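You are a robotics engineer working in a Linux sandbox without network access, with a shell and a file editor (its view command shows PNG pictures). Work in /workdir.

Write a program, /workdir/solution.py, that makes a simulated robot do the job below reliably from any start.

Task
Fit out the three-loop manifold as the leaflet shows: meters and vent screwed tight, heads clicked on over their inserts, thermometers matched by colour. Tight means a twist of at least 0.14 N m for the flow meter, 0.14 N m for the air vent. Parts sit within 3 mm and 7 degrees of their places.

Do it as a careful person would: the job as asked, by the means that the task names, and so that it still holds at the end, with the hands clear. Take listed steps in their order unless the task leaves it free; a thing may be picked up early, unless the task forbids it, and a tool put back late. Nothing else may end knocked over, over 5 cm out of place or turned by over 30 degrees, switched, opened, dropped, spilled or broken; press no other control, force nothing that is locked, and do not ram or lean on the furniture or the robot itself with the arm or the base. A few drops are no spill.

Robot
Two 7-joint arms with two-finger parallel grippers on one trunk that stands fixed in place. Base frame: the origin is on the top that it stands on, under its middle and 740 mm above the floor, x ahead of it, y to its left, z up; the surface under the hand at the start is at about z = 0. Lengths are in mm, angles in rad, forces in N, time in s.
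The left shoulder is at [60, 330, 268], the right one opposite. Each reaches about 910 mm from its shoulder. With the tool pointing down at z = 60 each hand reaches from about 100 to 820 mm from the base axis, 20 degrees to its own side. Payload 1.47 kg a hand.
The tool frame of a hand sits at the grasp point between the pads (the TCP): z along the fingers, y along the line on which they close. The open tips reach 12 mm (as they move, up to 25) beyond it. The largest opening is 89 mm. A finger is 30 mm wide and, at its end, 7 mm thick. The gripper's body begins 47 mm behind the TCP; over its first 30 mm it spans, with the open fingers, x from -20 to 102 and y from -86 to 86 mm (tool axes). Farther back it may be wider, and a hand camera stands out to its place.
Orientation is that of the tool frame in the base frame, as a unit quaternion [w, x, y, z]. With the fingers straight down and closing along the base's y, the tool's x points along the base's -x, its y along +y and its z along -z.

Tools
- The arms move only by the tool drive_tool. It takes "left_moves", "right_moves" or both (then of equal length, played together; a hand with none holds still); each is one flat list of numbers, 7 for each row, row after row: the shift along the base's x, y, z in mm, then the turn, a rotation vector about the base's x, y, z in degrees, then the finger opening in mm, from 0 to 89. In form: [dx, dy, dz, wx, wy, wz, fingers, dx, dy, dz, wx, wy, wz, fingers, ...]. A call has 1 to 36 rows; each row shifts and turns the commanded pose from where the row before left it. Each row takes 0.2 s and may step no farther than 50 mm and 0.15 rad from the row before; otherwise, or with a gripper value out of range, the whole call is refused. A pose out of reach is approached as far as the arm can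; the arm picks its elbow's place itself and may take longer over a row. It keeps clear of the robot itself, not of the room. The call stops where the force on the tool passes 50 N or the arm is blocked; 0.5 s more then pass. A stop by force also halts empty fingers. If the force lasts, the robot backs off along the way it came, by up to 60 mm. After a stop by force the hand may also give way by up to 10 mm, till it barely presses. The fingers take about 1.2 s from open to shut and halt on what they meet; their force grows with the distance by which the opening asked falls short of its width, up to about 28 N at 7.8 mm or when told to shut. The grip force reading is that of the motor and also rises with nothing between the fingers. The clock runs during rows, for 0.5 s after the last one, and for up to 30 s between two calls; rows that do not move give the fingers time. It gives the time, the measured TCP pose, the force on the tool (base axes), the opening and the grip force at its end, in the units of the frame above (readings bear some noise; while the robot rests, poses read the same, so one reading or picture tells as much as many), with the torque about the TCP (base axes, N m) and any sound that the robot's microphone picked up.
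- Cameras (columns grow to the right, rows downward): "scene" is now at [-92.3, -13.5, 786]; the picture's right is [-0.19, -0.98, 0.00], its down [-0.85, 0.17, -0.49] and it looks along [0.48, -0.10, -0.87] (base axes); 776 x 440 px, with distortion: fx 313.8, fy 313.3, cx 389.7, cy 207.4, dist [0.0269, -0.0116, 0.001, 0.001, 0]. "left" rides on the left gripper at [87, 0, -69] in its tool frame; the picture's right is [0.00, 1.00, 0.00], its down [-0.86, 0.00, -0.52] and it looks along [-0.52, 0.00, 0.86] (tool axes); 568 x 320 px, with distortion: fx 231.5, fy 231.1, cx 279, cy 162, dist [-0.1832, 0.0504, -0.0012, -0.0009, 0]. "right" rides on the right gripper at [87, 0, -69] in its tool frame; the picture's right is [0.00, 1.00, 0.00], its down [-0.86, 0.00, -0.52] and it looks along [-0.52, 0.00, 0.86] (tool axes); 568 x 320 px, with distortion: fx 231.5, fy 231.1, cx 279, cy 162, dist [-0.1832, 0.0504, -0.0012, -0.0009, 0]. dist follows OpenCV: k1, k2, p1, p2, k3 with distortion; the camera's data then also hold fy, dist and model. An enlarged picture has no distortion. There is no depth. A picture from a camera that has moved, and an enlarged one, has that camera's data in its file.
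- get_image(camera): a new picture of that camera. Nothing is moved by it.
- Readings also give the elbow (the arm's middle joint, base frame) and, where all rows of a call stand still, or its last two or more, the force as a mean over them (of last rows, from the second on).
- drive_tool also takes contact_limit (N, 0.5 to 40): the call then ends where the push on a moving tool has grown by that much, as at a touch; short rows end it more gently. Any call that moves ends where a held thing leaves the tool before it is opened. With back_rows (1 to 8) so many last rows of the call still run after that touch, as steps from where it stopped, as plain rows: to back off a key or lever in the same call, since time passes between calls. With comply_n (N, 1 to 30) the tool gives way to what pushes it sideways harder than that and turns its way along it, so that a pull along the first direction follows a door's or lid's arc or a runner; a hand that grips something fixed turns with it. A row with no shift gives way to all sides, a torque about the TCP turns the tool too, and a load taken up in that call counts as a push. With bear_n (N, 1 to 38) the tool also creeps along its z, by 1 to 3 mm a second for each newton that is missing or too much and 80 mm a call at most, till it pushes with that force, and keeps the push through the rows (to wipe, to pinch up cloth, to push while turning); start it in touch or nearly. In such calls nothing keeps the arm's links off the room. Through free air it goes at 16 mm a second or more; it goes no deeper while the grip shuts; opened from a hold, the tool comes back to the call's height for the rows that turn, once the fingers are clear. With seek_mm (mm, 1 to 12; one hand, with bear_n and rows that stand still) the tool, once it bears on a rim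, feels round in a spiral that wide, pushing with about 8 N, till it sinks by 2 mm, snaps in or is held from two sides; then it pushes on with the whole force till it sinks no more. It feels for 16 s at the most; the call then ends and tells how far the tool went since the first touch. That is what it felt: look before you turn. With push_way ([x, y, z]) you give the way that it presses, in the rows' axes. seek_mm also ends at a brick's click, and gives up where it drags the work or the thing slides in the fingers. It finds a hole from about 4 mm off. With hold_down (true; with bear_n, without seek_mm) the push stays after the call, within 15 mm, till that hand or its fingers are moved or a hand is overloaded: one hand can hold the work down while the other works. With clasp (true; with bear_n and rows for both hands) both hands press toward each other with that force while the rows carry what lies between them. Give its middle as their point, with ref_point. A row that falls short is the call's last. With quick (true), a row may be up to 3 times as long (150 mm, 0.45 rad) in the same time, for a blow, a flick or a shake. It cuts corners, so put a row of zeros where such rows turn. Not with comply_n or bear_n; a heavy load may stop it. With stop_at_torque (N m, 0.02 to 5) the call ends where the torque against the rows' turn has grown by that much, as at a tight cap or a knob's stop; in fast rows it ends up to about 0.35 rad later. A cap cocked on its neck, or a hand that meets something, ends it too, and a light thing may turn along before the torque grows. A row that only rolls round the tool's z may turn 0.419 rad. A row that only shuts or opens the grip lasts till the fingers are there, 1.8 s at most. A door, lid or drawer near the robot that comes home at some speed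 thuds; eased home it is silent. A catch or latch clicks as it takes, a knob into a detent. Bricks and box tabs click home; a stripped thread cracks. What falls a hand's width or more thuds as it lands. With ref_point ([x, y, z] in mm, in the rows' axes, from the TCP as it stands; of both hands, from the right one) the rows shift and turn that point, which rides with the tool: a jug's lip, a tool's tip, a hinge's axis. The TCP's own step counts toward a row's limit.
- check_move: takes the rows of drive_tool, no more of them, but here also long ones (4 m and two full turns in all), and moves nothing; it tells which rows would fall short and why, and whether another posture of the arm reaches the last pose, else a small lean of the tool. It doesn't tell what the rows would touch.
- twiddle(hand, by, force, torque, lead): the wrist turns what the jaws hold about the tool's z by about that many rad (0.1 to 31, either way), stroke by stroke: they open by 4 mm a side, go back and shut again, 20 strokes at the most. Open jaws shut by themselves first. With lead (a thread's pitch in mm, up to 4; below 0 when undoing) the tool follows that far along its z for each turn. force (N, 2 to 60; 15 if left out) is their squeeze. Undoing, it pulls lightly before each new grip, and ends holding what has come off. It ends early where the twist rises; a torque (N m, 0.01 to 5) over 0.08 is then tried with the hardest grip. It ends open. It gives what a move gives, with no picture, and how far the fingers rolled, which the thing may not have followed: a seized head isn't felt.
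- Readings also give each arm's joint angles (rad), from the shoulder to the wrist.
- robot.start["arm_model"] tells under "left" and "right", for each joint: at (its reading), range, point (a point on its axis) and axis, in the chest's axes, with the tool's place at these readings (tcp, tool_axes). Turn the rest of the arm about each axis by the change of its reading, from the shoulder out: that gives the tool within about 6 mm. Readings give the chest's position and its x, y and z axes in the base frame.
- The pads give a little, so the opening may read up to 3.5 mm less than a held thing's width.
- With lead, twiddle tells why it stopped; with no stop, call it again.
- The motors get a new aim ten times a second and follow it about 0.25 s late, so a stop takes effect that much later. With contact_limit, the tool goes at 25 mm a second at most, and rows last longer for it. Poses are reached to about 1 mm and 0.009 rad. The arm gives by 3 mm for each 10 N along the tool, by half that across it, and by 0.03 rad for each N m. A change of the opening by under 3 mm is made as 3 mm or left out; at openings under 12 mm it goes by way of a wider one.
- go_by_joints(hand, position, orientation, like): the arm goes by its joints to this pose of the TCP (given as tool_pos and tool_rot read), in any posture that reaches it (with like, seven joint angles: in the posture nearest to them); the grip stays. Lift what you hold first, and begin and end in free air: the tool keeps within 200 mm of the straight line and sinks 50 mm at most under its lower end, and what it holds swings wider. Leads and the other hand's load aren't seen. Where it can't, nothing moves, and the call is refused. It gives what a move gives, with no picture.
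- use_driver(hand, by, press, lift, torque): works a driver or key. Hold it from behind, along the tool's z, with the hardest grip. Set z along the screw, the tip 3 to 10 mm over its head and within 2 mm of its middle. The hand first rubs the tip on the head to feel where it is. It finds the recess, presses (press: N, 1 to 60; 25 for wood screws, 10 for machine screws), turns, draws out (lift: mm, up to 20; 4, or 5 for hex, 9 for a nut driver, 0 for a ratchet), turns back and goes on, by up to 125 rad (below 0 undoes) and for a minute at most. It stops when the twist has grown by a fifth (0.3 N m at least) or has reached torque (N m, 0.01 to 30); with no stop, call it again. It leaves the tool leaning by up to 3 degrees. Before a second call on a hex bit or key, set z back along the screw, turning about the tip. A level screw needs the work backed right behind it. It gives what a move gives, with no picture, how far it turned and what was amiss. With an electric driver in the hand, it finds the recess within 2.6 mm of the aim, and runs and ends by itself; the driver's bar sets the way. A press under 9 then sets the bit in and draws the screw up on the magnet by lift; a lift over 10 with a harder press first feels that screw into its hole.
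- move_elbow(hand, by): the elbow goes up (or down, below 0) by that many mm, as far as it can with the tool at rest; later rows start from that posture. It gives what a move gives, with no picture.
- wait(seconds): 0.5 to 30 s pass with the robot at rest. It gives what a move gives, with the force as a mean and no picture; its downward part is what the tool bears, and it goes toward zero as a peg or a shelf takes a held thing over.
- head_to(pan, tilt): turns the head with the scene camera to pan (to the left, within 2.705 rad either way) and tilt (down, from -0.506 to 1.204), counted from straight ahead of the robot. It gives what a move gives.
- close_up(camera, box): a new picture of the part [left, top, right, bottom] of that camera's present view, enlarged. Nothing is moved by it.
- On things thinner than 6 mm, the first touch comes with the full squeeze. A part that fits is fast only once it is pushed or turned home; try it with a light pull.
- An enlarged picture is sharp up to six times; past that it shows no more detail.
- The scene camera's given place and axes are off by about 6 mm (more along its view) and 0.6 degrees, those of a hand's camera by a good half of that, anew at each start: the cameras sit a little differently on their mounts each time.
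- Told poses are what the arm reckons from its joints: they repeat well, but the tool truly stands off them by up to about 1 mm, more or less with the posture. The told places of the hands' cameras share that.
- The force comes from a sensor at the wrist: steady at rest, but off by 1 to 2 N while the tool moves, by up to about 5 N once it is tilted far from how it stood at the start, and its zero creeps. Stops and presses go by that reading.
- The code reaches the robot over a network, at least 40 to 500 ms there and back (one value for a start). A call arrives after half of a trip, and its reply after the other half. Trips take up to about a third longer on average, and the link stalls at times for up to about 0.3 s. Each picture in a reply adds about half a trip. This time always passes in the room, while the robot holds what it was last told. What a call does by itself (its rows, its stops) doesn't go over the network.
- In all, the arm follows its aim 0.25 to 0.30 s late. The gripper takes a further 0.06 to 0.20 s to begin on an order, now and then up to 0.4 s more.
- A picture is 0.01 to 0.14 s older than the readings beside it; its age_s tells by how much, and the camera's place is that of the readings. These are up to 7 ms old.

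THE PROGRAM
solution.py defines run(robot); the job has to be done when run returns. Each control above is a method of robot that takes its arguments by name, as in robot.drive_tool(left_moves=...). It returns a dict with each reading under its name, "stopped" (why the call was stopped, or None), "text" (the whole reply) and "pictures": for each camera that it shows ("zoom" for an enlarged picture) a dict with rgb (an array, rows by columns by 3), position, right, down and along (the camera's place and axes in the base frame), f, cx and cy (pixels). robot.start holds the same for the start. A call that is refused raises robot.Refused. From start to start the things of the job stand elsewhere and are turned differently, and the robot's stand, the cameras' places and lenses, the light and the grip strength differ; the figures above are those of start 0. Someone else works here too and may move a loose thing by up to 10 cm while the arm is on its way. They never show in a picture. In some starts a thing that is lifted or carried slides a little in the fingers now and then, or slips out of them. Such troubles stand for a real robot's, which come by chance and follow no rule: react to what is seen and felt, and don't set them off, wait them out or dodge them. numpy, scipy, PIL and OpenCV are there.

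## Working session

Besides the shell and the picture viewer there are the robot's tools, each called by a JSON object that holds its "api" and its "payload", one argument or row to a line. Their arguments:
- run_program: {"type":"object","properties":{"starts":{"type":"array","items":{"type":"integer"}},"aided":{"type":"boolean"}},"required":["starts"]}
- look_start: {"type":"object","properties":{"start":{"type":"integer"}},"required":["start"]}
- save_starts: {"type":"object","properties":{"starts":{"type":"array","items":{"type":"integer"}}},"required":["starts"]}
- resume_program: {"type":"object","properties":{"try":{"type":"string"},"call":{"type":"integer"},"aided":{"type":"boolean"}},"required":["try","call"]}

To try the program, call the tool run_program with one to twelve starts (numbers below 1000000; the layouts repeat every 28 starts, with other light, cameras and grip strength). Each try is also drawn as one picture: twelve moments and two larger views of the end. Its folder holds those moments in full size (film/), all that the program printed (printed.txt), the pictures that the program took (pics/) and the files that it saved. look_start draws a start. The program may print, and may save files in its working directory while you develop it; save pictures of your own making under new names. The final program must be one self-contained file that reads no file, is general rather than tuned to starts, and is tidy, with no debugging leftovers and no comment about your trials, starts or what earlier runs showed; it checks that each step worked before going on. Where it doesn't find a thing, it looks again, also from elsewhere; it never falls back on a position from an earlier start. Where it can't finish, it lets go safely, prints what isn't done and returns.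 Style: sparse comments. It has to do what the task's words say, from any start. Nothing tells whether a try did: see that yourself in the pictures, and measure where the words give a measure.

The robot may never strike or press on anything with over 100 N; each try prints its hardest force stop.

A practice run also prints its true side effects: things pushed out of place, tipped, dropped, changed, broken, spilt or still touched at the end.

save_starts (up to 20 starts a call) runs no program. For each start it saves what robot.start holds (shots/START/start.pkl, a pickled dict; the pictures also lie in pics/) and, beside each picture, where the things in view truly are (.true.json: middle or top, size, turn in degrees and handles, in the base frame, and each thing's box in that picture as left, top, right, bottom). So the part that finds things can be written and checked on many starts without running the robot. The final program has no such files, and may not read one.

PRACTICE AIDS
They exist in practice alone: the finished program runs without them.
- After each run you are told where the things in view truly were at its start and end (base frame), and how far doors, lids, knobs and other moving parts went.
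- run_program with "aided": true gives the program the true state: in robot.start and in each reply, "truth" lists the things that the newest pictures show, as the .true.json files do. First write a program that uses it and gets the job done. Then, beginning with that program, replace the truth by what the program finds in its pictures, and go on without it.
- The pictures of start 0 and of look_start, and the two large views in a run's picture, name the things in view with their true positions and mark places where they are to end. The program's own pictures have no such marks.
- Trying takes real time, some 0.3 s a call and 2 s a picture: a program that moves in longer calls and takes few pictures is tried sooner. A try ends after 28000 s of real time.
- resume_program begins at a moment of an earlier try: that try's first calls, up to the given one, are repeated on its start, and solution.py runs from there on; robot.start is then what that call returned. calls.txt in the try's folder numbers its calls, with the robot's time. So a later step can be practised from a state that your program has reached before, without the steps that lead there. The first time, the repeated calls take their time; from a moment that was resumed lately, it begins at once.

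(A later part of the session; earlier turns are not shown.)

```bash
cd /workdir; sed -n 721,1170p solution.py
```

```text
    def shapes(self, q):
        """The arm and its gripper in this posture, with the berth that the other arm gives them."""
        frames = link_frames(self.hand, q)
        centres, _ = arm_balls(self.hand, q)
        p, R = frames[7]
        return [rod(self.shoulder - 110 * Z, self.shoulder + 110 * Z, 140), rod(self.shoulder, centres[2], 135),
                rod(centres[2] - 90 * Z, centres[2] + 100 * Z, 135), rod(centres[3], frames[5][0], 100),
                rod(frames[5][0], centres[8], 85), rod(p - R[:, 2] * 300, p - R[:, 2] * 50, 80),
                box((-50, 122), (-96, 96), (-110, 35)).moved(p, R)]

    def room(self, q, balls, shapes):
        """The clearance of postures (n, 7), with the hand covered by these balls."""
        centres, radii = arm_balls(self.hand, q)
        hand = carried(balls, *link_frames(self.hand, q)[7])
        upper = norm(hand[:, :, None] - centres[:, None, :3], axis=-1) - balls[:, 3:] - radii[:3]
        return np.min([clearance(shapes + TRUNK, hand, balls[:, 3], 30), upper.min((1, 2)),
                       clearance(shapes + TRUNK, centres[:, 3:], radii[3:], 30),
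                       clearance(shapes + TRUNK[:4], centres[:, :3], radii[:3], 30)], 0)

    def posture(self, p, R, near=None, pull=0.05):
        """The best free posture for a tool pose while the other arm is parked, with its cost; or None and infinity."""
        q = postures(self.hand, p, R)
        cost = strain(q) + pull * ((q - (self.joints if near is None else near)) ** 2).sum(1)
        order = np.argsort(cost)[:48:2]
        if len(order):
            room = self.room(q[order], hand_balls(60)[-24:], self.obstacles() + self.other.shapes(self.other.rest))
            cost = np.where(room > 0, cost[order] + 0.02 * np.maximum(12 - room, 0), np.inf)
            if np.isfinite(cost.min()):
                return q[order[cost.argmin()]], cost.min()
        return None, np.inf

    def travel_room(self, q):
        balls = hand_balls(self.gap)
        balls = np.vstack([balls[::2], balls[-24:]] + ([self.hold.balls] if self.hold else []))
        return self.room(q, balls, self.obstacles() + self.other.shapes(self.other.joints) + [LOOSE_LAYER])

    def is_roomy(self, q):
        return self.travel_room(q[None])[0] > BERTH / 2

    def is_free(self, a, b):
        """Whether the way between two postures is roomy; near its ends it may be as tight as they are."""
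        q = np.linspace(a, b, int(np.abs(b - a).max() / 0.04) + 3)
        room, tool = self.travel_room(q), link_frames(self.hand, q)[7][0]
        needed = np.min([room[end] - 3 + 0.15 * norm(tool - tool[end], axis=1) for end in (0, -1)], 0)
        return (room >= np.minimum(needed, BERTH)).all()

    def stops_near(self, q):
        """Roomy postures above and round this one, through which the arm may come or go."""
        p, R = link_frames(self.hand, q)[7]
        middle = self.shoulder + 330 * unit((p - self.shoulder) * (1, 1, 0)) + 110 * Z
        upright = between(R[:, 2], -Z) @ R
        poses = [(p + 70 * Z, R), (p + 160 * Z, R), (p + 130 * Z, upright), (middle, upright), (middle, R)]
        poses += [(p + 150 * heading(azimuth, 0.8), R) for azimuth in rad(np.arange(0, 360, 60))]
        found = [self.posture(*pose, near=q, pull=1.0)[0] for pose in poses]
        return [q for q in found if q is not None and self.is_roomy(q)]

    def stops_between(self, a, b):
        """Roomy postures along and beside the way between two others, each as low as it can be."""
        found = []
        start, end = link_frames(self.hand, [a, b])[7][0]
        for q, (x, y, _) in zip(np.linspace(a, b, 6), np.linspace(start, end, 6)):
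            R = link_frames(self.hand, q)[7][1]
            for aside in (-150, -105, -65, 0, 65, 105, 150):
                column = (self.posture(vec(x + aside, y, z), R, near=q, pull=1.0)[0] for z in (115, 145, 180, 220))
                found += islice((stop for stop in column if stop is not None and self.is_roomy(stop)), 1)
        return found

    def hazards(self, stops):
        """For the ways between all pairs of postures: how far a held part goes on them high up or over things."""
        p, _ = link_frames(self.hand, np.linspace(stops[:, None], stops[None], 12))[7]
        middles, steps = (p[1:] + p[:-1]) / 2, norm(np.diff(p, axis=0), axis=-1)
        bare = distance(self.obstacles() + TRUNK, middles * (1, 1, 0) + 50 * Z, 50).clip(0) / 50
        return (steps * (1.15 - bare) * middles[..., 2]).sum(0) / 2500

    def routes(self, goal):
        """Gives free ways to a posture, the best first, as the postures to pass through.

        A part is carried low and over the bare table where that can be done.
        """
        if not self.hold and self.is_free(self.joints, goal):
            yield [self.joints, goal]
        stops = [self.joints, goal] + self.stops_near(self.joints) + self.stops_near(goal)
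        stops += self.stops_between(self.joints, goal) if self.hold else []
        stops = np.array(stops + [q for q in self.trail[-6:] + [self.rest] if self.is_roomy(q)])
        lengths = np.abs(stops[:, None] - stops).max(2) + 0.7
        if self.hold:
            lengths += self.hazards(stops)
        else:
            lengths[0, 1] = 0
        is_open = cache(lambda a, b: self.is_free(stops[a], stops[b]))
        while True:
            before, path = dijkstra(lengths, indices=0, return_predecessors=True)[1], [1]
            if before[1] < 0:
                return
            while path[0]:
                path.insert(0, before[path[0]])
            legs = list(zip(path, path[1:]))
            blocked = [leg for leg in legs if not is_open(*leg)]
            if not blocked:
                yield list(stops[path])
            for leg in blocked or [max(legs, key=lambda leg: lengths[leg])]:
                lengths[leg] = 0

    def rows_along(self, q, most=999):
        """Rows that lead the tool the way it takes through these close-set postures; slower with a part."""
        p, R = link_frames(self.hand, q)[7]
        turns = Rotation.from_matrix(R)
        steps = np.maximum(norm(np.diff(p, axis=0), axis=1) / 42, (turns[1:] * turns[:-1].inv()).magnitude() / 0.125)
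        way = np.concatenate([[0], np.cumsum(steps + 1e-9)]) * (1.8 if self.hold else 1)
        count = min(int(way[-1]) + 1, most)
        marks = np.interp(np.linspace(0, way[-1], count + 1), way, np.arange(len(way))).round().astype(int)
        twists = (turns[marks[1:]] * turns[marks[:-1]].inv()).as_rotvec(degrees=True)
        return np.hstack([np.diff(p[marks], axis=0), twists, np.full((count, 1), self.opening)]).ravel().tolist()

    def can_follow(self, route):
        legs = zip(route, route[1:])
        return self.can_drive([value for leg in legs
                               for value in self.rows_along(np.linspace(*leg, 400), 36 // (len(route) - 1))])

    def has_tool_at(self, q):
        p, R = link_frames(self.hand, q)[7]
        return norm(self.pose[0] - p) < 8 and norm(rotvec(self.pose[1] @ R.T)) < 0.04

    def is_in(self, q, play=60):
        """Whether the tool and all links are about where this posture has them."""
        here, there = arm_balls(self.hand, [self.joints, q])[0]
        return self.has_tool_at(q) and norm(here - there, axis=1).max() < play

    def will_do(self, q, play):
        """Whether the arm is in this posture, or else in a like one with enough room."""
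        centres, radii = arm_balls(self.hand, [self.joints, q])
        around = self.obstacles() + self.other.shapes(self.other.joints) + [LOOSE_LAYER]
        room, planned = clearance(around, centres[:, 3:], radii[3:], 30)
        return self.is_in(q) or (self.is_in(q, play) and room > min(planned - 3, BERTH / 2))

    def swing(self, q):
        """Goes to a posture close by, by the joints."""
        p, R = link_frames(self.hand, q)[7]
        x, y, z, w = Rotation.from_matrix(R).as_quat().tolist()
        with suppress(Trouble):
            self.link.call("go_by_joints", hand=self.hand, position=p.tolist(), orientation=[w, x, y, z],
                           like=q.tolist())
        return self.is_in(q)

    def follow(self, a, b):
        """Leads the tool from where one posture has it to the next; tells whether the arm is in that posture."""
        rows = self.rows_along(np.vstack([self.joints, np.linspace(a, b, 400)]))
        for k in range(0, len(rows), 36 * 7):
            stopped = self.drive(rows[k:k + 36 * 7])["stopped"]
            if stopped:
                raise Trouble(f"the {self.hand} arm did not get there: {stopped}")
        if self.has_tool_at(b) and np.abs(self.joints - b).max() > 0.2 and self.is_free(self.joints, b):
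            self.swing(b)
        return self.will_do(b, 130)

    def lead_along(self, routes):
        """Leads the tool along the first route that it can follow; tells whether the arm kept to it."""
        for route in filter(self.can_follow, routes):
            self.trail += route[:-1]
            marks = subdivided(route, vec(1.4, *[np.inf] * 6))
            return all(map(self.follow, marks, marks[1:]))
        return False

    def step_along(self, routes):
        """Takes the first route by the joints, in short steps; tells whether the arm kept to it."""
        return any(all(map(self.swing, subdivided(route, 0.4)[1:])) for route in islice(routes, 1))

    def travel(self, goal):
        """Goes to a posture by a route that is free and that the arm can follow."""
        self.withdraw()
        for attempt in range(2):
            if self.lead_along(islice(self.routes(goal), 3)):
                return
            if strain(goal) > 2 or self.step_along(self.routes(goal)) or self.will_do(goal, np.inf):
                break
            with suppress(Trouble):
                self.link.call("move_elbow", hand=self.hand, by=300)
        if not self.will_do(goal, np.inf):
            raise Trouble(f"the {self.hand} arm has no free way")

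    def park(self):
        if not self.is_parked:
            self.travel(self.rest)

    def go(self, q):
        self.other.park()
        self.travel(q)

    def hover(self, stand):
        """Goes to the place from which the hand comes straight down to a stand, leaning from its base if need be."""
        self.missed.append(stand)
        level = unit(np.cross(stand.R[:, 1], Z))
        outward = level * np.sign(level @ (stand.p - self.shoulder))
        for lean in (0 * outward, 0.2 * outward, 0.4 * outward):
            q, _ = self.posture(stand.p + stand.rise * (way_up(stand.R) + lean), stand.R, near=stand.q, pull=2.0)
            if q is None:
                break
            self.go(q)
            if self.can_drive(self.rows_to(stand.p, stand.R)):
                self.missed.pop()
                self.above, self.lean = self.pose[0][2], lean
                return
        raise Trouble(f"the {self.hand} arm cannot come down at {stand.p.round()}")

    def doubt(self, p, R):
        """The cost of a tool pose for being like those that the arm has failed to get to."""
        return 2 * sum(norm(stand.p - p) < 40 and norm(rotvec(stand.R @ R.T)) < 0.45 for stand in self.missed) ** 2

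    def withdraw(self):
        """Rises to the height at which the hand last hovered."""
        if self.above is not None:
            p, R = self.pose
            if p[2] < self.above - 3:
                way = way_up(R) + self.lean
                stopped = self.glide(p + way * (self.above - p[2]) / way[2], step=10, contact_limit=15)
                if stopped:
                    raise Trouble(f"the {self.hand} hand did not get up: {stopped.split(';')[0]}")
            self.above, self.lean = None, np.zeros(3)

    def rows_to(self, p, R=None, step=30.0):
        here, now = self.pose
        twist = np.zeros(3) if R is None else rotvec(R @ now.T)
        count = int(np.ceil(np.clip(max(norm(p - here) / step, norm(twist) / 0.12), 1, 36)))
        return [*((p - here) / count).tolist(), *np.degrees(twist / count).tolist(), float(self.opening)] * count

    def drive(self, rows, **options):
        return self.link.call("drive_tool", **{self.hand + "_moves": rows}, **options)

    def can_drive(self, rows):
        with suppress(Trouble):
            return "every row is in reach" in self.link.call("check_move", **{self.hand + "_moves": rows})["text"]
        return False

    def glide(self, p, R=None, step=30.0, **options):
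        """Moves the tool straight; tells why it was stopped, if it was."""
        return self.drive(self.rows_to(p, R, step), **options)["stopped"]

    def push(self, depth, force):
        """Pushes straight down, giving way sideways, until it bears with that force."""
        return self.drive(self.rows_to(self.pose[0] - depth * Z, step=1.5), contact_limit=force, comply_n=1.5)

    def press(self, force, depth):
        """Presses down step by step, easing sideways, until it bears with the force or has sunk so deep.

        It lets up again, and tells whether something snapped in.
        """
        start, idle, shift, snapped = self.pose[0], self.force, np.zeros(3), False
        while shift[2] > -50 and start[2] - self.pose[0][2] < depth:
            load = self.force - idle
            if load[2] > (0.6 * force if snapped else force):
                break
            step = vec(*np.clip(0.27 * load + 0.6 * (start - self.pose[0]), -1.8, 1.8)[:2], -2)
            reply = self.drive(self.rows_to(self.pose[0] + step))
            shift += step
            snapped |= "snap" in reply["text"]
            if reply["stopped"]:
                return snapped
        self.glide(2 * self.pose[0] - start - shift, step=8)
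        return snapped

    def grip(self, opening):
        if abs(opening - self.opening) > 1:
            self.opening = opening
            self.drive([0.0] * 6 + [float(opening)])
        return self.gap

    def view(self, point, half_height):
        """An enlarged picture round a point, so many mm up and down from it."""
        p, R = self.pose
        seen = (point - p) @ R - LENS
        depth = max(seen @ GAZE, 30)
        frame = self.link.robot.start["pictures"][self.hand]
        size = vec(*frame["rgb"].shape[1::-1])
        slope = vec(seen[1], seen @ np.cross(GAZE, Y)) / depth
        middle = vec(frame["cx"], frame["cy"]) + frame["f"] * slope * (1 - 0.17 * min(slope @ slope, 1))
        half = size * min(frame["f"] * half_height / depth / size[1], 0.5)
        middle = np.clip(middle, half, size - half)
        reply = self.link.call("close_up", camera=self.hand, box=[*(middle - half).tolist(), *(middle + half).tolist()])
        fingers = [shape.moved(p, R) for shape in finger_shapes(self.gap)]
        return View(next(iter(reply["pictures"].values())), self.hand, self.gain, self.mount, fingers)

    def aim(self, point, reach, slants, bearings=range(-135, 181, 45), away=()):
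        """Puts the camera so far from a point, looking at it with one of the slants from the vertical.

        bearings are the choices for the side that the camera's top faces, from the outward direction;
        both are in degrees. The place keeps apart from the eyes given as away.
        """
        outward = np.arctan2(*(point - self.shoulder)[1::-1])
        marks = point + grid((-14, 0, 14), (-14, 0, 14), [6])
        walls = [shape for shape in self.obstacles() + TRUNK if shape.distance(point[None])[0] > 3]
        balls = hand_balls(WIDEST)
        choices = []
        for rank, slant in enumerate(rad(slants)):
            for bearing in rad(bearings):
                R = spin(2, outward + bearing + np.pi) @ DOWN @ spin(1, np.arctan2(-GAZE[0], GAZE[2]) - slant)
                eye = point - R @ GAZE * reach
                p = eye - R @ LENS
                is_clear = clearance(walls, carried(balls, p, R), balls[:, 3], BERTH) == BERTH
                if is_clear and all(norm(eye - other) > 0.33 * reach for other in away):
                    q, cost = self.posture(p, R, pull=0.15)
                    if q is not None:
                        choices.append((cost + 0.8 * rank + 5 * hidden(walls, marks, eye, 0, 8, reach).mean(), q))
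            if choices and min(cost for cost, _ in choices) < 2.0 + 0.8 * rank:
                break
        for _, q in sorted(choices, key=lambda choice: choice[0])[:3]:
            try:
                return self.go(q)
            except Trouble:
                continue
        raise Trouble(f"the {self.hand} camera cannot be aimed at {point.round()}")


class Link:
    """The line to the robot; keeps the latest readings."""

    def __init__(self, robot):
        self.robot, self.state = robot, robot.start

    def call(self, name, **arguments):
        try:
            reply = getattr(self.robot, name)(**arguments)
        except self.robot.Refused as refusal:
            raise Trouble(f"{name} was refused: {refusal}") from None
        if "left_tool_pos" in reply:
            self.state = reply
        return reply


# ---------------------------------------------------------------- finding the manifold and what stands round it

def best_place(view, marks, places):
    """Of places (x, y, yaw), the one at which marks (colour, weight, points) fit the picture best."""
    def fit(places):
        R, p = spin(2, places[:, 2]), places * (1, 1, 0)
        return sum(weight * view.share(colour, carried(points, p, R)).mean(1) for colour, weight, points in marks)

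    score = np.concatenate([fit(places[k:k + 4000]) for k in range(0, len(places), 4000)])
    return places[score.argmax()], score.max()


def search_place(view, marks, xs, ys, yaws, taken=()):
    """The best place for the marks that is neither close to the taken shapes nor behind them, and its score."""
    places = grid(np.arange(*xs, 8), np.arange(*ys, 8), rad(np.arange(*yaws, 3)))
    places = places[~hidden(taken, places * (1, 1, 0) + 30 * Z, view.eye, 60, 2, 300, 6)]
    place, _ = best_place(view, marks, places)
    fine = np.linspace(-1, 1, 9)
    place, score = best_place(view, marks, place + grid(8 * fine, 8 * fine, 0.06 * fine))
    return place * (1, 1, 0), spin(2, place[2]), score


def spot_manifold(view):
    mouths = np.array([mouth for kind, mouth in PORTS if kind in RIMS])
    marks = [(RED, 1, grid((31, 46, 61), [199], [95])), (BLUE, 1, grid((-61, -46, -31), [199], [75])),
             (BRASS, 1, np.vstack([mouths - 3 * Z, [(46, 175, 78), (-46, 175, 58)]])),
             (PALE, 0.5, grid([46], (-100, -32, 32, 100, 112), [80])),
             (PALE, 0.5, grid([-46], (-130, -100, -32, 32, 100), [60])),
             (WOOD, 0.5, grid([-92], np.arange(-170, 225, 30), [12])),
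             (TABLE, 0.5, np.vstack([grid([-110], np.arange(-170, 225, 30), [0]), grid((-90, -60), (-194, 243), [0])]))]
    p, R, score = search_place(view, marks, (150, 480), (-420, 380), (-21, 22))
    if score < 3:
        raise Trouble("the manifold is not to be seen")
    return p, R


def spot_leaflet(view):
    """The leaflet stands like a tent; gives its shapes, thickened by what the place may be off."""
    depth, width, height = LEAFLET

    def face(ys, shares):
        y, share = grid(ys, shares).T
        return np.stack([depth * (share - 1), y, height * share], 1)

    across, sides, up = np.linspace(-0.9, 0.9, 12) * width, vec(-1, 1), (0.05, 0.15, 0.25, 0.35, 0.45)
    inside = [face(across, (0.02, 0.05)), face(sides * (width - 7), up), face(across, np.linspace(0.1, 0.9, 6))]
    outside = [grid((-depth - 7, -depth - 14), across, [0]), face(sides * (width + 9), up)]
    marks = [(PAPER, 1, points) for points in inside] + [(PAPER, -1, points) for points in outside]
    marks.append((TABLE, 0.5, outside[0]))
    p, R, score = search_place(view, marks, (420, 760), (-450, 450), (-30, 31))
    if score < 1.8:
        raise Trouble("the leaflet is not to be seen")
    lean = np.arctan2(depth, height)
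    half = (5, width + 8, np.hypot(depth, height) / 2 + 3)
    shapes = [Shape((side * depth / 2, 0, height / 2), spin(1, -side * lean), half) for side in (-1, 1)]
    shapes += [box((-share * depth, share * depth), (-width - 8, width + 8), (0, (1 - share) * height + 5))
               for share in (1, 0.7, 0.4)]
    return [shape.moved(p, R) for shape in shapes]


def spot_clutter(view):
    """The shapes of the leaflet and, where they are in sight, of the coil of pipe and the staple carton."""
    shapes = spot_leaflet(view)
    taken = list(shapes)
    ring = heading(np.linspace(0, 2 * np.pi, 24, endpoint=False), np.full(24, np.pi / 2)).T
    marks = [(RED, 0.5, ring * 110 + 22 * Z), (RED, 0.5, ring * 124 + 22 * Z), (RED, -0.5, ring * 75 + 22 * Z)]
    p, _, score = search_place(view, marks, (400, 800), (-800, 800), (0, 1))
    if score > 0.25:
        pipe = p + 120 * ring + 25 * Z
        shapes += [rod(a, b, 27) for a, b in zip(pipe[::2], np.roll(pipe, -3, 0)[::2])]
        taken.append(rod(p, p + 50 * Z, 140))
    across, along = np.linspace(-48, 48, 5), np.linspace(-73, 73, 7)
    top, rim = grid(across, along, [70]), np.vstack([grid((-48, 48), along, [70]), grid(across, (-73, 73), [70])])
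    beside = np.vstack([grid([64], along, [70]), grid([-66], along, [0])])
    ends = grid(across, (-90, 90), [70])
    marks = [(WOOD, 1, top), (WOOD, -0.3, beside), (TABLE, 0.2, beside),
             (LIGHT, 2, rim), (LIGHT, -1.3, beside), (LIGHT, -0.7, ends)]
    p, R, score = search_place(view, marks, (450, 760), (-750, 750), (-24, 25), taken)
    if score > 1.0:
        shapes.append(box((-67, 67), (-92, 92), (0, 74)).moved(p, R))
    return shapes


def fit_manifold(views, p, R):
    """Fits the manifold's place and the mounts of the hand cameras to the ports' rims in the views."""
    rims = [(mouth, RIMS[kind]) for kind, mouth in PORTS if kind in RIMS]
    start = np.concatenate([p[:2], [rotvec(R)[2]], np.zeros(12 + 2 * len(views))])
    sigma = np.concatenate([(15, 15, 0.05), (3, 3, 5, 0.006, 0.006, 0.006) * 2, np.full(2 * len(views), 0.5)])

    def place(x):
        return vec(*x[:2], 0), spin(2, x[2])

    def mount(x, hand):
        return x[3:9] if hand == HANDS[0] else x[9:15]

    def misses(x):
        p, R = place(x)
        return np.array([(views[k].project(p + R @ mouth, views[k].mounted(mount(x, views[k].camera))) - uv)
                         / views[k].scale(p + mouth) + x[15 + 2 * k:17 + 2 * k] for k, mouth, uv in sightings])

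    x = start
    for span in (20, 4):
        sightings = []
        for k, view in enumerate(views):
            view.remount(mount(x, view.camera))
            for mouth, radii in rims:
                expected = p + R @ mouth
                if view.shows(view.project(expected), 20):
                    centre, score = find_rim(view, expected, radii, span)
                    if score > 0.3:
                        sightings.append((k, mouth, view.project(centre)))
        if len(sightings) < 3 * len(views):
            raise Trouble("the manifold's ports are not to be seen")
        for loss in ("soft_l1", "cauchy"):
            x = least_squares(lambda y: np.concatenate([misses(y).ravel() / 0.6, (y - start) / sigma / 2]), x,
                              loss=loss, x_scale=sigma).x
        p, R = place(x)
    if np.median(norm(misses(x), axis=1)) > 0.6:
        raise Trouble("the manifold's ports do not fit its shape")
    return p, R, {hand: mount(x, hand) for hand in HANDS}
```

```bash
cd /workdir; python3 -c "import ast;ast.parse(open('solution.py').read());print('parses')"; awk 'length>120{print FILENAME": "FNR}' solution.py; python3 -m pyflakes solution.py 2>&1 | head; grep -nE "truth|open\(|pickle|debug|TODO|start [0-9]" solution.py | head; cp solution.py /tmp/final_v3.py; wc -l solution.py
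```

```text
parses
python3.13: No module named pyflakes
818:            blocked = [leg for leg in legs if not is_open(*leg)]
2332 solution.py
```

{"api": "run_program", "payload": {
  "starts": [560,561,562,563,564,565,566,567,568,569,570,571]
}}

```text
start 560: the program ran to its end; ended at 1803 s after 846 calls; force stops 0; side effects: none; picture: runs/042_start560/film.png
truly, at the start (base frame, mm): valve insert middle [181.0, 126.0, 15.0], turned 15.0 degrees; valve insert middle [241.0, 62.0, 15.0], turned -57.0 degrees; valve insert middle [320.0, 108.0, 15.0], turned 39.0 degrees; blue thermometer middle [122.0, 124.0, 18.0], turned -131.0 degrees; red thermometer middle [370.0, 260.0, 22.0], turned -77.0 degrees; actuator head middle [407.0, -716.0, 20.0], turned -52.0 degrees; flow meter middle [131.0, -534.0, 14.0], turned 174.0 degrees; actuator head middle [245.0, -581.0, 20.0], turned -147.0 degrees; flow meter middle [250.0, -444.0, 14.0], turned 73.0 degrees; actuator head middle [371.0, -602.0, 20.0], turned 159.0 degrees; flow meter middle [326.0, -492.0, 45.0], turned -88.0 degrees; air vent middle [401.0, -533.0, 16.0], turned -87.0 degrees; manifold leaflet middle [593.0, -79.0, 133.0], turned -91.0 degrees; valve holder middle [347.0, 224.0, 12.0], turned -77.0 degrees; staple carton middle [570.0, 300.0, 35.0], turned -78.0 degrees
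truly, at the end (base frame, mm): valve insert middle [244.0, -129.0, 80.0], turned 0.0 degrees; blue thermometer middle [244.0, -58.0, 78.0], turned -89.0 degrees; red thermometer middle [336.0, -58.0, 98.0], turned 177.0 degrees; actuator head middle [244.0, -130.0, 91.0], turned 152.0 degrees; flow meter middle [336.0, -130.0, 115.0], turned 10.0 degrees; actuator head middle [244.0, -195.0, 91.0], turned -74.0 degrees; flow meter middle [336.0, -195.0, 115.0], turned 8.0 degrees; actuator head middle [244.0, -260.0, 91.0], turned -5.0 degrees; flow meter middle [336.0, -260.0, 115.0], turned -100.0 degrees; air vent middle [336.0, -323.0, 114.0], turned -38.0 degrees
The manifold is fitted out.

start 561: the program ran to its end; ended at 2272 s after 1078 calls; force stops 0; side effects: none; picture: runs/042_start561/film.png
truly, at the start (base frame, mm): valve insert middle [322.0, 417.0, 15.0], turned -115.0 degrees; valve insert middle [348.0, 350.0, 15.0], turned -177.0 degrees; blue thermometer middle [295.0, 559.0, 21.0], turned -48.0 degrees; red thermometer middle [362.0, 519.0, 22.0], turned -94.0 degrees; actuator head middle [386.0, -299.0, 27.0], turned -114.0 degrees; flow meter middle [212.0, -92.0, 17.0], turned -66.0 degrees; actuator head middle [290.0, -271.0, 27.0], turned -95.0 degrees; flow meter middle [278.0, -155.0, 14.0], turned -100.0 degrees; actuator head middle [182.0, -282.0, 20.0], turned 31.0 degrees; flow meter middle [339.0, -111.0, 14.0], turned -64.0 degrees; air vent middle [427.0, -100.0, 16.0], turned -154.0 degrees; valve holder middle [330.0, 491.0, 12.0], turned -94.0 degrees; manifold leaflet middle [596.0, 178.0, 133.0], turned -75.0 degrees; staple carton middle [570.0, 600.0, 35.0], turned -78.0 degrees
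truly, at the end (base frame, mm): valve insert middle [244.0, 40.0, 80.0], turned 1.0 degrees; valve insert middle [244.0, 105.0, 80.0], turned 116.0 degrees; blue thermometer middle [244.0, 242.0, 78.0], turned 76.0 degrees; red thermometer middle [336.0, 242.0, 98.0], turned 149.0 degrees; actuator head middle [244.0, 40.0, 91.0], turned 38.0 degrees; flow meter middle [336.0, 170.0, 115.0], turned -84.0 degrees; actuator head middle [244.0, 105.0, 91.0], turned -134.0 degrees; flow meter middle [336.0, 105.0, 115.0], turned -26.0 degrees; actuator head middle [244.0, 170.0, 91.0], turned -165.0 degrees; flow meter middle [336.0, 40.0, 115.0], turned 61.0 degrees; air vent middle [336.0, -23.0, 114.0], turned -16.0 degrees
flow meter: it slipped out of the fingers
flow meter: it slipped out of the fingers
flow meter: it slipped out of the fingers
actuator head: it is no longer where it was
actuator head: it slipped out of the fingers
The manifold is fitted out.

start 562: the program ran to its end; ended at 2120 s after 956 calls; force stops 0; side effects: none; picture: runs/042_start562/film.png
truly, at the start (base frame, mm): valve insert middle [359.0, 382.0, 15.0], turned 48.0 degrees; valve insert middle [433.0, 382.0, 15.0], turned -176.0 degrees; blue thermometer middle [262.0, 572.0, 20.0], turned -37.0 degrees; red thermometer middle [431.0, 538.0, 18.0], turned 1.0 degrees; actuator head middle [401.0, -252.0, 27.0], turned -116.0 degrees; flow meter middle [60.0, -228.0, 14.0], turned -154.0 degrees; actuator head middle [326.0, -326.0, 27.0], turned -63.0 degrees; flow meter middle [119.0, -113.0, 14.0], turned -118.0 degrees; actuator head middle [185.0, -306.0, 20.0], turned -141.0 degrees; flow meter middle [170.0, -138.0, 14.0], turned 121.0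 degrees; air vent middle [399.0, -95.0, 16.0], turned -111.0 degrees; manifold leaflet middle [587.0, 254.0, 133.0], turned -96.0 degrees; valve holder middle [211.0, 498.0, 12.0], turned -124.0 degrees
truly, at the end (base frame, mm): valve insert middle [244.0, 105.0, 80.0], turned -82.0 degrees; valve insert middle [244.0, 170.0, 80.0], turned 84.0 degrees; blue thermometer middle [244.0, 242.0, 78.0], turned -161.0 degrees; red thermometer middle [336.0, 242.0, 98.0], turned 57.0 degrees; actuator head middle [244.0, 40.0, 91.0], turned 159.0 degrees; flow meter middle [336.0, 40.0, 115.0], turned 45.0 degrees; actuator head middle [244.0, 105.0, 91.0], turned -101.0 degrees; flow meter middle [336.0, 170.0, 115.0], turned 12.0 degrees; actuator head middle [244.0, 170.0, 91.0], turned -131.0 degrees; flow meter middle [336.0, 105.0, 115.0], turned -54.0 degrees; air vent middle [336.0, -23.0, 114.0], turned -13.0 degrees
flow meter: the fingers shut to 0 mm, not on the part as planned
The manifold is fitted out.

start 563: the program ran to its end; ended at 2101 s after 911 calls; force stops 0; side effects: none; picture: runs/042_start563/film.png
truly, at the start (base frame, mm): valve insert middle [67.0, 96.0, 12.0], turned -33.0 degrees; valve insert middle [178.0, 77.0, 27.0], turned -95.0 degrees; valve insert middle [305.0, 42.0, 15.0], turned -59.0 degrees; blue thermometer middle [311.0, 230.0, 18.0], turned 151.0 degrees; red thermometer middle [305.0, 161.0, 20.0], turned 86.0 degrees; actuator head middle [363.0, -688.0, 20.0], turned 85.0 degrees; flow meter middle [132.0, -529.0, 13.0], turned 126.0 degrees; actuator head middle [188.0, -632.0, 20.0], turned 175.0 degrees; flow meter middle [226.0, -501.0, 14.0], turned 82.0 degrees; actuator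 head middle [289.0, -661.0, 20.0], turned 70.0 degrees; flow meter middle [323.0, -589.0, 14.0], turned 85.0 degrees; air vent middle [337.0, -489.0, 16.0], turned -173.0 degrees; manifold leaflet middle [500.0, -147.0, 133.0], turned -86.0 degrees; valve holder middle [181.0, 113.0, 12.0], turned -95.0 degrees
truly, at the end (base frame, mm): valve insert middle [194.0, -245.0, 80.0], turned -152.0 degrees; valve insert middle [194.0, -180.0, 80.0], turned -75.0 degrees; blue thermometer middle [194.0, -108.0, 78.0], turned 120.0 degrees; red thermometer middle [286.0, -108.0, 98.0], turned -79.0 degrees; actuator head middle [194.0, -310.0, 91.0], turned -154.0 degrees; flow meter middle [286.0, -310.0, 115.0], turned -24.0 degrees; actuator head middle [194.0, -180.0, 91.0], turned 118.0 degrees; flow meter middle [286.0, -245.0, 115.0], turned 48.0 degrees; actuator head middle [194.0, -245.0, 91.0], turned 105.0 degrees; flow meter middle [286.0, -180.0, 115.0], turned 127.0 degrees; air vent middle [286.0, -373.0, 114.0], turned -105.0 degrees
actuator head: it is no longer where it was
actuator head: it slipped out of the fingers
The manifold is fitted out.

start 564: the program ran to its end; ended at 2270 s after 1352 calls; force stops 0; side effects: ufh insert0 on the floor; picture: runs/042_start564/film.png
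truly, at the start (base frame, mm): valve insert middle [201.0, 109.0, 15.0], turned 114.0 degrees; valve insert middle [275.0, 76.0, 15.0], turned 158.0 degrees; valve insert middle [331.0, 113.0, 15.0], turned -123.0 degrees; blue thermometer middle [163.0, 170.0, 18.0], turned 116.0 degrees; red thermometer middle [328.0, 246.0, 22.0], turned -94.0 degrees; actuator head middle [364.0, -649.0, 20.0], turned 158.0 degrees; flow meter middle [205.0, -545.0, 14.0], turned -93.0 degrees; actuator head middle [335.0, -563.0, 27.0], turned -88.0 degrees; flow meter middle [265.0, -415.0, 14.0], turned -17.0 degrees; actuator head middle [122.0, -523.0, 20.0], turned -13.0 degrees; flow meter middle [328.0, -451.0, 14.0], turned -104.0 degrees; air vent middle [396.0, -424.0, 16.0], turned 88.0 degrees; manifold leaflet middle [543.0, -95.0, 133.0], turned -101.0 degrees; valve holder middle [296.0, 218.0, 12.0], turned -94.0 degrees; meter holder middle [310.0, -495.0, 12.0], turned -90.0 degrees
truly, at the end (base frame, mm): valve insert middle [244.0, -130.0, 80.0], turned 90.0 degrees; valve insert middle [244.0, -195.0, 80.0], turned -108.0 degrees; blue thermometer middle [163.0, 170.0, 18.0], turned 116.0 degrees; red thermometer middle [328.0, 246.0, 22.0], turned -94.0 degrees; actuator head middle [364.0, -649.0, 20.0], turned 158.0 degrees; flow meter middle [336.0, -195.0, 115.0], turned -25.0 degrees; actuator head middle [335.0, -563.0, 27.0], turned -88.0 degrees; flow meter middle [336.0, -130.0, 115.0], turned 32.0 degrees; actuator head middle [122.0, -523.0, 20.0], turned -13.0 degrees; flow meter middle [336.0, -260.0, 115.0], turned -91.0 degrees; air vent middle [336.0, -323.0, 114.0], turned 51.0 degrees
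valve insert: it slipped out of the fingers
valve insert: no valve insert is to be found
valve insert: no valve insert is to be found
valve insert: no valve insert is to be found
valve insert: no valve insert is to be found
valve insert: no valve insert is to be found
Stopped: the valve insert could not be fitted
Not done: valve insert, actuator head, actuator head, actuator head, red thermometer, blue thermometer

start 565: the program ran to its end; ended at 2078 s after 830 calls; force stops 0; side effects: none; picture: runs/042_start565/film.png
truly, at the start (base frame, mm): valve insert middle [173.0, 73.0, 15.0], turned 113.0 degrees; valve insert middle [265.0, 62.0, 15.0], turned -110.0 degrees; valve insert middle [324.0, 31.0, 15.0], turned 74.0 degrees; blue thermometer middle [102.0, 31.0, 18.0], turned -9.0 degrees; red thermometer middle [238.0, 231.0, 18.0], turned -20.0 degrees; actuator head middle [297.0, -755.0, 20.0], turned 68.0 degrees; flow meter middle [71.0, -507.0, 14.0], turned 173.0 degrees; actuator head middle [212.0, -730.0, 20.0], turned 142.0 degrees; flow meter middle [197.0, -441.0, 14.0], turned -96.0 degrees; actuator head middle [111.0, -652.0, 20.0], turned -3.0 degrees; flow meter middle [270.0, -628.0, 14.0], turned -86.0 degrees; air vent middle [316.0, -689.0, 16.0], turned 38.0 degrees; manifold leaflet middle [498.0, -109.0, 133.0], turned -81.0 degrees; staple carton middle [520.0, 250.0, 35.0], turned -78.0 degrees; valve holder middle [240.0, 150.0, 12.0], turned -90.0 degrees; meter holder middle [270.0, -491.0, 12.0], turned -97.0 degrees
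truly, at the end (base frame, mm): valve insert middle [194.0, -180.0, 80.0], turned 147.0 degrees; blue thermometer middle [194.0, -108.0, 78.0], turned 9.0 degrees; red thermometer middle [286.0, -108.0, 98.0], turned 83.0 degrees; actuator head middle [194.0, -310.0, 91.0], turned -15.0 degrees; flow meter middle [286.0, -180.0, 115.0], turned 5.0 degrees; actuator head middle [194.0, -245.0, 91.0], turned 76.0 degrees; flow meter middle [286.0, -310.0, 115.0], turned -33.0 degrees; actuator head middle [194.0, -180.0, 91.0], turned 0.0 degrees; flow meter middle [286.0, -245.0, 115.0], turned -107.0 degrees; air vent middle [286.0, -373.0, 114.0], turned -41.0 degrees
The manifold is fitted out.

start 566: the program ran to its end; ended at 1927 s after 887 calls; force stops 0; side effects: none; picture: runs/042_start566/film.png
truly, at the start (base frame, mm): valve insert middle [122.0, 150.0, 15.0], turned -89.0 degrees; valve insert middle [208.0, 8.0, 15.0], turned 83.0 degrees; valve insert middle [345.0, 109.0, 15.0], turned -84.0 degrees; blue thermometer middle [190.0, 180.0, 22.0], turned -90.0 degrees; red thermometer middle [270.0, 180.0, 22.0], turned -90.0 degrees; actuator head middle [367.0, -657.0, 20.0], turned 88.0 degrees; flow meter middle [116.0, -476.0, 14.0], turned 0.0 degrees; actuator head middle [274.0, -668.0, 27.0], turned -72.0 degrees; flow meter middle [241.0, -489.0, 14.0], turned -98.0 degrees; actuator head middle [65.0, -640.0, 20.0], turned -149.0 degrees; flow meter middle [285.0, -483.0, 14.0], turned -178.0 degrees; air vent middle [358.0, -502.0, 16.0], turned 95.0 degrees; manifold leaflet middle [530.0, -205.0, 133.0], turned -109.0 degrees; staple carton middle [520.0, 250.0, 35.0], turned -78.0 degrees; valve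 holder middle [240.0, 150.0, 12.0], turned -90.0 degrees; meter holder middle [260.0, -545.0, 12.0], turned -90.0 degrees
truly, at the end (base frame, mm): valve insert middle [194.0, -245.0, 80.0], turned -70.0 degrees; blue thermometer middle [194.0, -108.0, 78.0], turned -23.0 degrees; red thermometer middle [286.0, -108.0, 98.0], turned 32.0 degrees; actuator head middle [194.0, -310.0, 91.0], turned -11.0 degrees; flow meter middle [286.0, -180.0, 115.0], turned 44.0 degrees; actuator head middle [194.0, -180.0, 91.0], turned 14.0 degrees; flow meter middle [286.0, -245.0, 115.0], turned -16.0 degrees; actuator head middle [194.0, -245.0, 91.0], turned 75.0 degrees; flow meter middle [286.0, -310.0, 115.0], turned 2.0 degrees; air vent middle [286.0, -373.0, 114.0], turned -34.0 degrees
The manifold is fitted out.

start 567: the program ran to its end; ended at 2028 s after 1028 calls; force stops 0; side effects: none; picture: runs/042_start567/film.png
truly, at the start (base frame, mm): valve insert middle [126.0, 98.0, 12.0], turned -119.0 degrees; valve insert middle [226.0, 46.0, 15.0], turned -104.0 degrees; valve insert middle [282.0, 24.0, 15.0], turned 86.0 degrees; blue thermometer middle [62.0, 180.0, 18.0], turned 85.0 degrees; red thermometer middle [271.0, 251.0, 18.0], turned 58.0 degrees; actuator head middle [340.0, -635.0, 27.0], turned -90.0 degrees; flow meter middle [88.0, -590.0, 14.0], turned 121.0 degrees; actuator head middle [202.0, -627.0, 20.0], turned -150.0 degrees; flow meter middle [228.0, -545.0, 45.0], turned -90.0 degrees; actuator head middle [-2.0, -581.0, 20.0], turned -6.0 degrees; flow meter middle [272.0, -483.0, 14.0], turned 61.0 degrees; air vent middle [334.0, -593.0, 16.0], turned -170.0 degrees; meter holder middle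 [260.0, -545.0, 12.0], turned -90.0 degrees; manifold leaflet middle [536.0, -211.0, 133.0], turned -104.0 degrees; valve holder middle [240.0, 150.0, 12.0], turned -90.0 degrees
truly, at the end (base frame, mm): valve insert middle [194.0, -180.0, 80.0], turned 168.0 degrees; valve insert middle [194.0, -245.0, 80.0], turned 9.0 degrees; blue thermometer middle [194.0, -108.0, 78.0], turned 38.0 degrees; red thermometer middle [286.0, -108.0, 98.0], turned -2.0 degrees; actuator head middle [194.0, -245.0, 91.0], turned -3.0 degrees; flow meter middle [286.0, -310.0, 115.0], turned -126.0 degrees; actuator head middle [194.0, -310.0, 91.0], turned -18.0 degrees; flow meter middle [286.0, -180.0, 115.0], turned 157.0 degrees; actuator head middle [194.0, -180.0, 91.0], turned 116.0 degrees; flow meter middle [286.0, -245.0, 115.0], turned -40.0 degrees; air vent middle [286.0, -373.0, 114.0], turned -44.0 degrees
flow meter: the right hand did not get up: stopped in row 9 (right hand): the held thing left the tool
flow meter: it slipped out of the fingers
flow meter: the right hand did not get up: stopped in row 7 (right hand): the held thing left the tool
The manifold is fitted out.

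start 568: the program ran to its end; ended at 2455 s after 1029 calls; force stops 0; side effects: none; picture: runs/042_start568/film.png
truly, at the start (base frame, mm): valve insert middle [172.0, 203.0, 15.0], turned -62.0 degrees; valve insert middle [285.0, 104.0, 11.0], turned 180.0 degrees; valve insert middle [367.0, 116.0, 15.0], turned -145.0 degrees; blue thermometer middle [240.0, 230.0, 22.0], turned -90.0 degrees; red thermometer middle [446.0, 248.0, 18.0], turned 169.0 degrees; actuator head middle [391.0, -572.0, 20.0], turned -62.0 degrees; flow meter middle [167.0, -568.0, 14.0], turned 67.0 degrees; actuator head middle [320.0, -643.0, 20.0], turned -2.0 degrees; flow meter middle [152.0, -391.0, 13.0], turned -94.0 degrees; actuator head middle [122.0, -645.0, 20.0], turned -168.0 degrees; flow meter middle [213.0, -410.0, 13.0], turned -162.0 degrees; air vent middle [360.0, -404.0, 16.0], turned -81.0 degrees; manifold leaflet middle [626.0, -84.0, 133.0], turned -94.0 degrees; valve holder middle [290.0, 200.0, 12.0], turned -90.0 degrees
truly, at the end (base frame, mm): valve insert middle [244.0, -195.0, 80.0], turned 157.0 degrees; blue thermometer middle [244.0, -58.0, 78.0], turned 34.0 degrees; red thermometer middle [336.0, -58.0, 98.0], turned 178.0 degrees; actuator head middle [244.0, -260.0, 91.0], turned -77.0 degrees; flow meter middle [336.0, -130.0, 115.0], turned 12.0 degrees; actuator head middle [244.0, -130.0, 91.0], turned 134.0 degrees; flow meter middle [336.0, -195.0, 115.0], turned -22.0 degrees; actuator head middle [244.0, -195.0, 91.0], turned -73.0 degrees; flow meter middle [336.0, -260.0, 115.0], turned 105.0 degrees; air vent middle [336.0, -323.0, 114.0], turned -2.0 degrees
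flow meter: it is not in its port
flow meter: it is not in its port
The manifold is fitted out.

start 569: the program ran to its end; ended at 2432 s after 1043 calls; force stops 0; side effects: none; picture: runs/042_start569/film.png
truly, at the start (base frame, mm): valve insert middle [155.0, 151.0, 15.0], turned -95.0 degrees; valve insert middle [359.0, 48.0, 12.0], turned -34.0 degrees; valve insert middle [488.0, 92.0, 15.0], turned 69.0 degrees; blue thermometer middle [247.0, 198.0, 20.0], turned 88.0 degrees; red thermometer middle [425.0, 265.0, 18.0], turned -138.0 degrees; actuator head middle [382.0, -563.0, 27.0], turned -122.0 degrees; flow meter middle [207.0, -420.0, 14.0], turned 146.0 degrees; actuator head middle [284.0, -630.0, 20.0], turned 154.0 degrees; flow meter middle [292.0, -438.0, 13.0], turned -93.0 degrees; actuator head middle [161.0, -572.0, 20.0], turned 62.0 degrees; air vent middle [285.0, -273.0, 30.0], turned 143.0 degrees; manifold leaflet middle [600.0, -202.0, 133.0], turned -93.0 degrees; valve holder middle [359.0, 136.0, 12.0], turned -96.0 degrees; staple carton middle [570.0, 300.0, 35.0], turned -78.0 degrees
truly, at the end (base frame, mm): valve insert middle [244.0, -195.0, 80.0], turned -49.0 degrees; valve insert middle [244.0, -260.0, 80.0], turned -73.0 degrees; blue thermometer middle [244.0, -58.0, 78.0], turned -179.0 degrees; red thermometer middle [336.0, -58.0, 98.0], turned 56.0 degrees; actuator head middle [244.0, -260.0, 91.0], turned -48.0 degrees; flow meter middle [336.0, -130.0, 115.0], turned 31.0 degrees; actuator head middle [244.0, -195.0, 91.0], turned 73.0 degrees; flow meter middle [336.0, -195.0, 115.0], turned 6.0 degrees; actuator head middle [244.0, -130.0, 91.0], turned 119.0 degrees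; flow meter middle [336.0, -260.0, 115.0], turned 96.0 degrees; air vent middle [336.0, -323.0, 114.0], turned -34.0 degrees
air vent: it is caught under something
valve insert: the right arm has no free way
valve insert: the right arm has no free way
The manifold is fitted out.

start 570: the program ran to its end; ended at 2071 s after 931 calls; force stops 0; side effects: none; picture: runs/042_start570/film.png
truly, at the start (base frame, mm): valve insert middle [160.0, 69.0, 15.0], turned 10.0 degrees; valve insert middle [231.0, 71.0, 15.0], turned -15.0 degrees; valve insert middle [408.0, 85.0, 11.0], turned 73.0 degrees; blue thermometer middle [148.0, 172.0, 18.0], turned -138.0 degrees; red thermometer middle [303.0, 258.0, 13.0], turned -121.0 degrees; actuator head middle [355.0, -639.0, 20.0], turned 155.0 degrees; flow meter middle [157.0, -478.0, 14.0], turned -94.0 degrees; actuator head middle [255.0, -668.0, 20.0], turned 141.0 degrees; flow meter middle [241.0, -496.0, 14.0], turned -64.0 degrees; actuator head middle [43.0, -652.0, 20.0], turned -102.0 degrees; air vent middle [376.0, -448.0, 16.0], turned 42.0 degrees; manifold leaflet middle [570.0, -82.0, 133.0], turned -87.0 degrees; staple carton middle [520.0, 250.0, 35.0], turned -78.0 degrees; meter holder middle [260.0, -545.0, 12.0], turned -90.0 degrees; valve holder middle [301.0, 178.0, 12.0], turned -106.0 degrees
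truly, at the end (base frame, mm): valve insert middle [194.0, -310.0, 80.0], turned -28.0 degrees; blue thermometer middle [194.0, -108.0, 78.0], turned -144.0 degrees; red thermometer middle [286.0, -108.0, 98.0], turned -11.0 degrees; actuator head middle [194.0, -245.0, 91.0], turned 75.0 degrees; flow meter middle [286.0, -180.0, 115.0], turned -16.0 degrees; actuator head middle [194.0, -310.0, 91.0], turned -3.0 degrees; flow meter middle [286.0, -245.0, 115.0], turned 55.0 degrees; actuator head middle [194.0, -180.0, 91.0], turned 137.0 degrees; flow meter middle [286.0, -310.0, 115.0], turned 50.0 degrees; air vent middle [286.0, -373.0, 114.0], turned 3.0 degrees; meter holder middle [260.0, -545.0, 12.0], turned -90.0 degrees
flow meter: it slipped out of the fingers
actuator head: it slipped out of the fingers
The manifold is fitted out.

start 571: the program ran to its end; ended at 1623 s after 786 calls; force stops 1, the hardest at 50 N; side effects: none; picture: runs/042_start571/film.png
truly, at the start (base frame, mm): valve insert middle [268.0, 385.0, 15.0], turned 70.0 degrees; valve insert middle [259.0, 452.0, 27.0], turned -90.0 degrees; valve insert middle [407.0, 432.0, 15.0], turned 51.0 degrees; blue thermometer middle [142.0, 485.0, 20.0], turned -87.0 degrees; red thermometer middle [292.0, 589.0, 18.0], turned -16.0 degrees; actuator head middle [378.0, -399.0, 20.0], turned 176.0 degrees; flow meter middle [160.0, -110.0, 14.0], turned 49.0 degrees; actuator head middle [262.0, -354.0, 20.0], turned 2.0 degrees; flow meter middle [314.0, -181.0, 14.0], turned -30.0 degrees; actuator head middle [187.0, -237.0, 20.0], turned 90.0 degrees; flow meter middle [332.0, -120.0, 45.0], turned -89.0 degrees; air vent middle [396.0, -282.0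, 16.0], turned -158.0 degrees; manifold leaflet middle [638.0, 157.0, 133.0], turned -95.0 degrees; meter holder middle [304.0, -120.0, 12.0], turned -89.0 degrees; valve holder middle [258.0, 488.0, 12.0], turned -90.0 degrees
truly, at the end (base frame, mm): valve insert middle [244.0, 105.0, 80.0], turned -65.0 degrees; valve insert middle [244.0, 40.0, 80.0], turned -102.0 degrees; valve insert middle [244.0, 170.0, 80.0], turned 50.0 degrees; blue thermometer middle [244.0, 242.0, 78.0], turned -55.0 degrees; red thermometer middle [336.0, 242.0, 98.0], turned -141.0 degrees; actuator head middle [244.0, 105.0, 91.0], turned -132.0 degrees; flow meter middle [336.0, 105.0, 115.0], turned -9.0 degrees; actuator head middle [244.0, 170.0, 91.0], turned 79.0 degrees; flow meter middle [336.0, 170.0, 115.0], turned 2.0 degrees; actuator head middle [244.0, 40.0, 91.0], turned 166.0 degrees; flow meter middle [336.0, 40.0, 115.0], turned -86.0 degrees; air vent middle [336.0, -23.0, 114.0], turned 5.0 degrees
The manifold is fitted out.
```

```bash
cd /workdir; cat runs/042_start564/printed.txt | head; grep -nE "thud|left the tool|heard" runs/042_start564/calls.txt | tail -20 | cut -c1-260; head -5 runs/042_start564/calls.txt | cut -c1-300; wc -l runs/042_start564/calls.txt; cat dev/slips.py
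```

```text
valve insert: it slipped out of the fingers
valve insert: no valve insert is to be found
valve insert: no valve insert is to be found
valve insert: no valve insert is to be found
valve insert: no valve insert is to be found
valve insert: no valve insert is to be found
Stopped: the valve insert could not be fitted
Not done: valve insert, actuator head, actuator head, actuator head, red thermometer, blue thermometer
1 0.1 s check_move
2 4.5 s drive_tool
3 5.8 s go_by_joints
4 10.2 s drive_tool
5 11.7 s go_by_joints
1352 runs/042_start564/calls.txt
import glob,re,sys,numpy as np
for f in sorted(sum([glob.glob(f'/workdir/runs/{a}*/log.txt') for a in sys.argv[1:]],[])):
    L=open(f).read().split('\n'); m=[l for l in L if 'MANIFOLD' in l]
    if not m: continue
    o=eval(re.findall(r'\[[^\]]*\]',m[0])[1]); nt=sum('TAKE' in l for l in L); ev=[]; last=0; held=None
    for i,l in enumerate(L):
        if ' TAKE ' in l: held=(i,re.search(r'TAKE (.*?) \[',l)[1])
        if held and '!!' in l and ('slipped' in l or 'not in its port' in l or 'not get up' in l or 'way up' in l):
            ph=[x.split()[2] for x in L[held[0]:i] if re.search(r'#\d+ (TAKE|SET_IN|HOVER|ENTER|LET_GO|PUT_DOWN|HOLD)',x)]
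            nx=next((x for x in L[i:] if re.search(r'(TAKE|UNBLOCK) ',x) and (held[1] in x or 'UNBLOCK' in x)),'')
            c=re.search(r'\[[^\]]*\] tilt \d+',nx)
            gaps=[(x.split()[0],x.split(' gap ')[1].split()[0],x.split('->')[1].split(']')[0]) for x in L[held[0]:i] if ' gap ' in x and '->' in x][-1:]
            print(f.split('/')[3],held[1],'/'.join(p[:4] for p in ph),gaps,'=>',c and (np.subtract(eval(c[0].split(' tilt')[0]),o).round().tolist(),c[0].split()[-1])); held=None
    print('   ',f.split('/')[3],'takes',nt)
```

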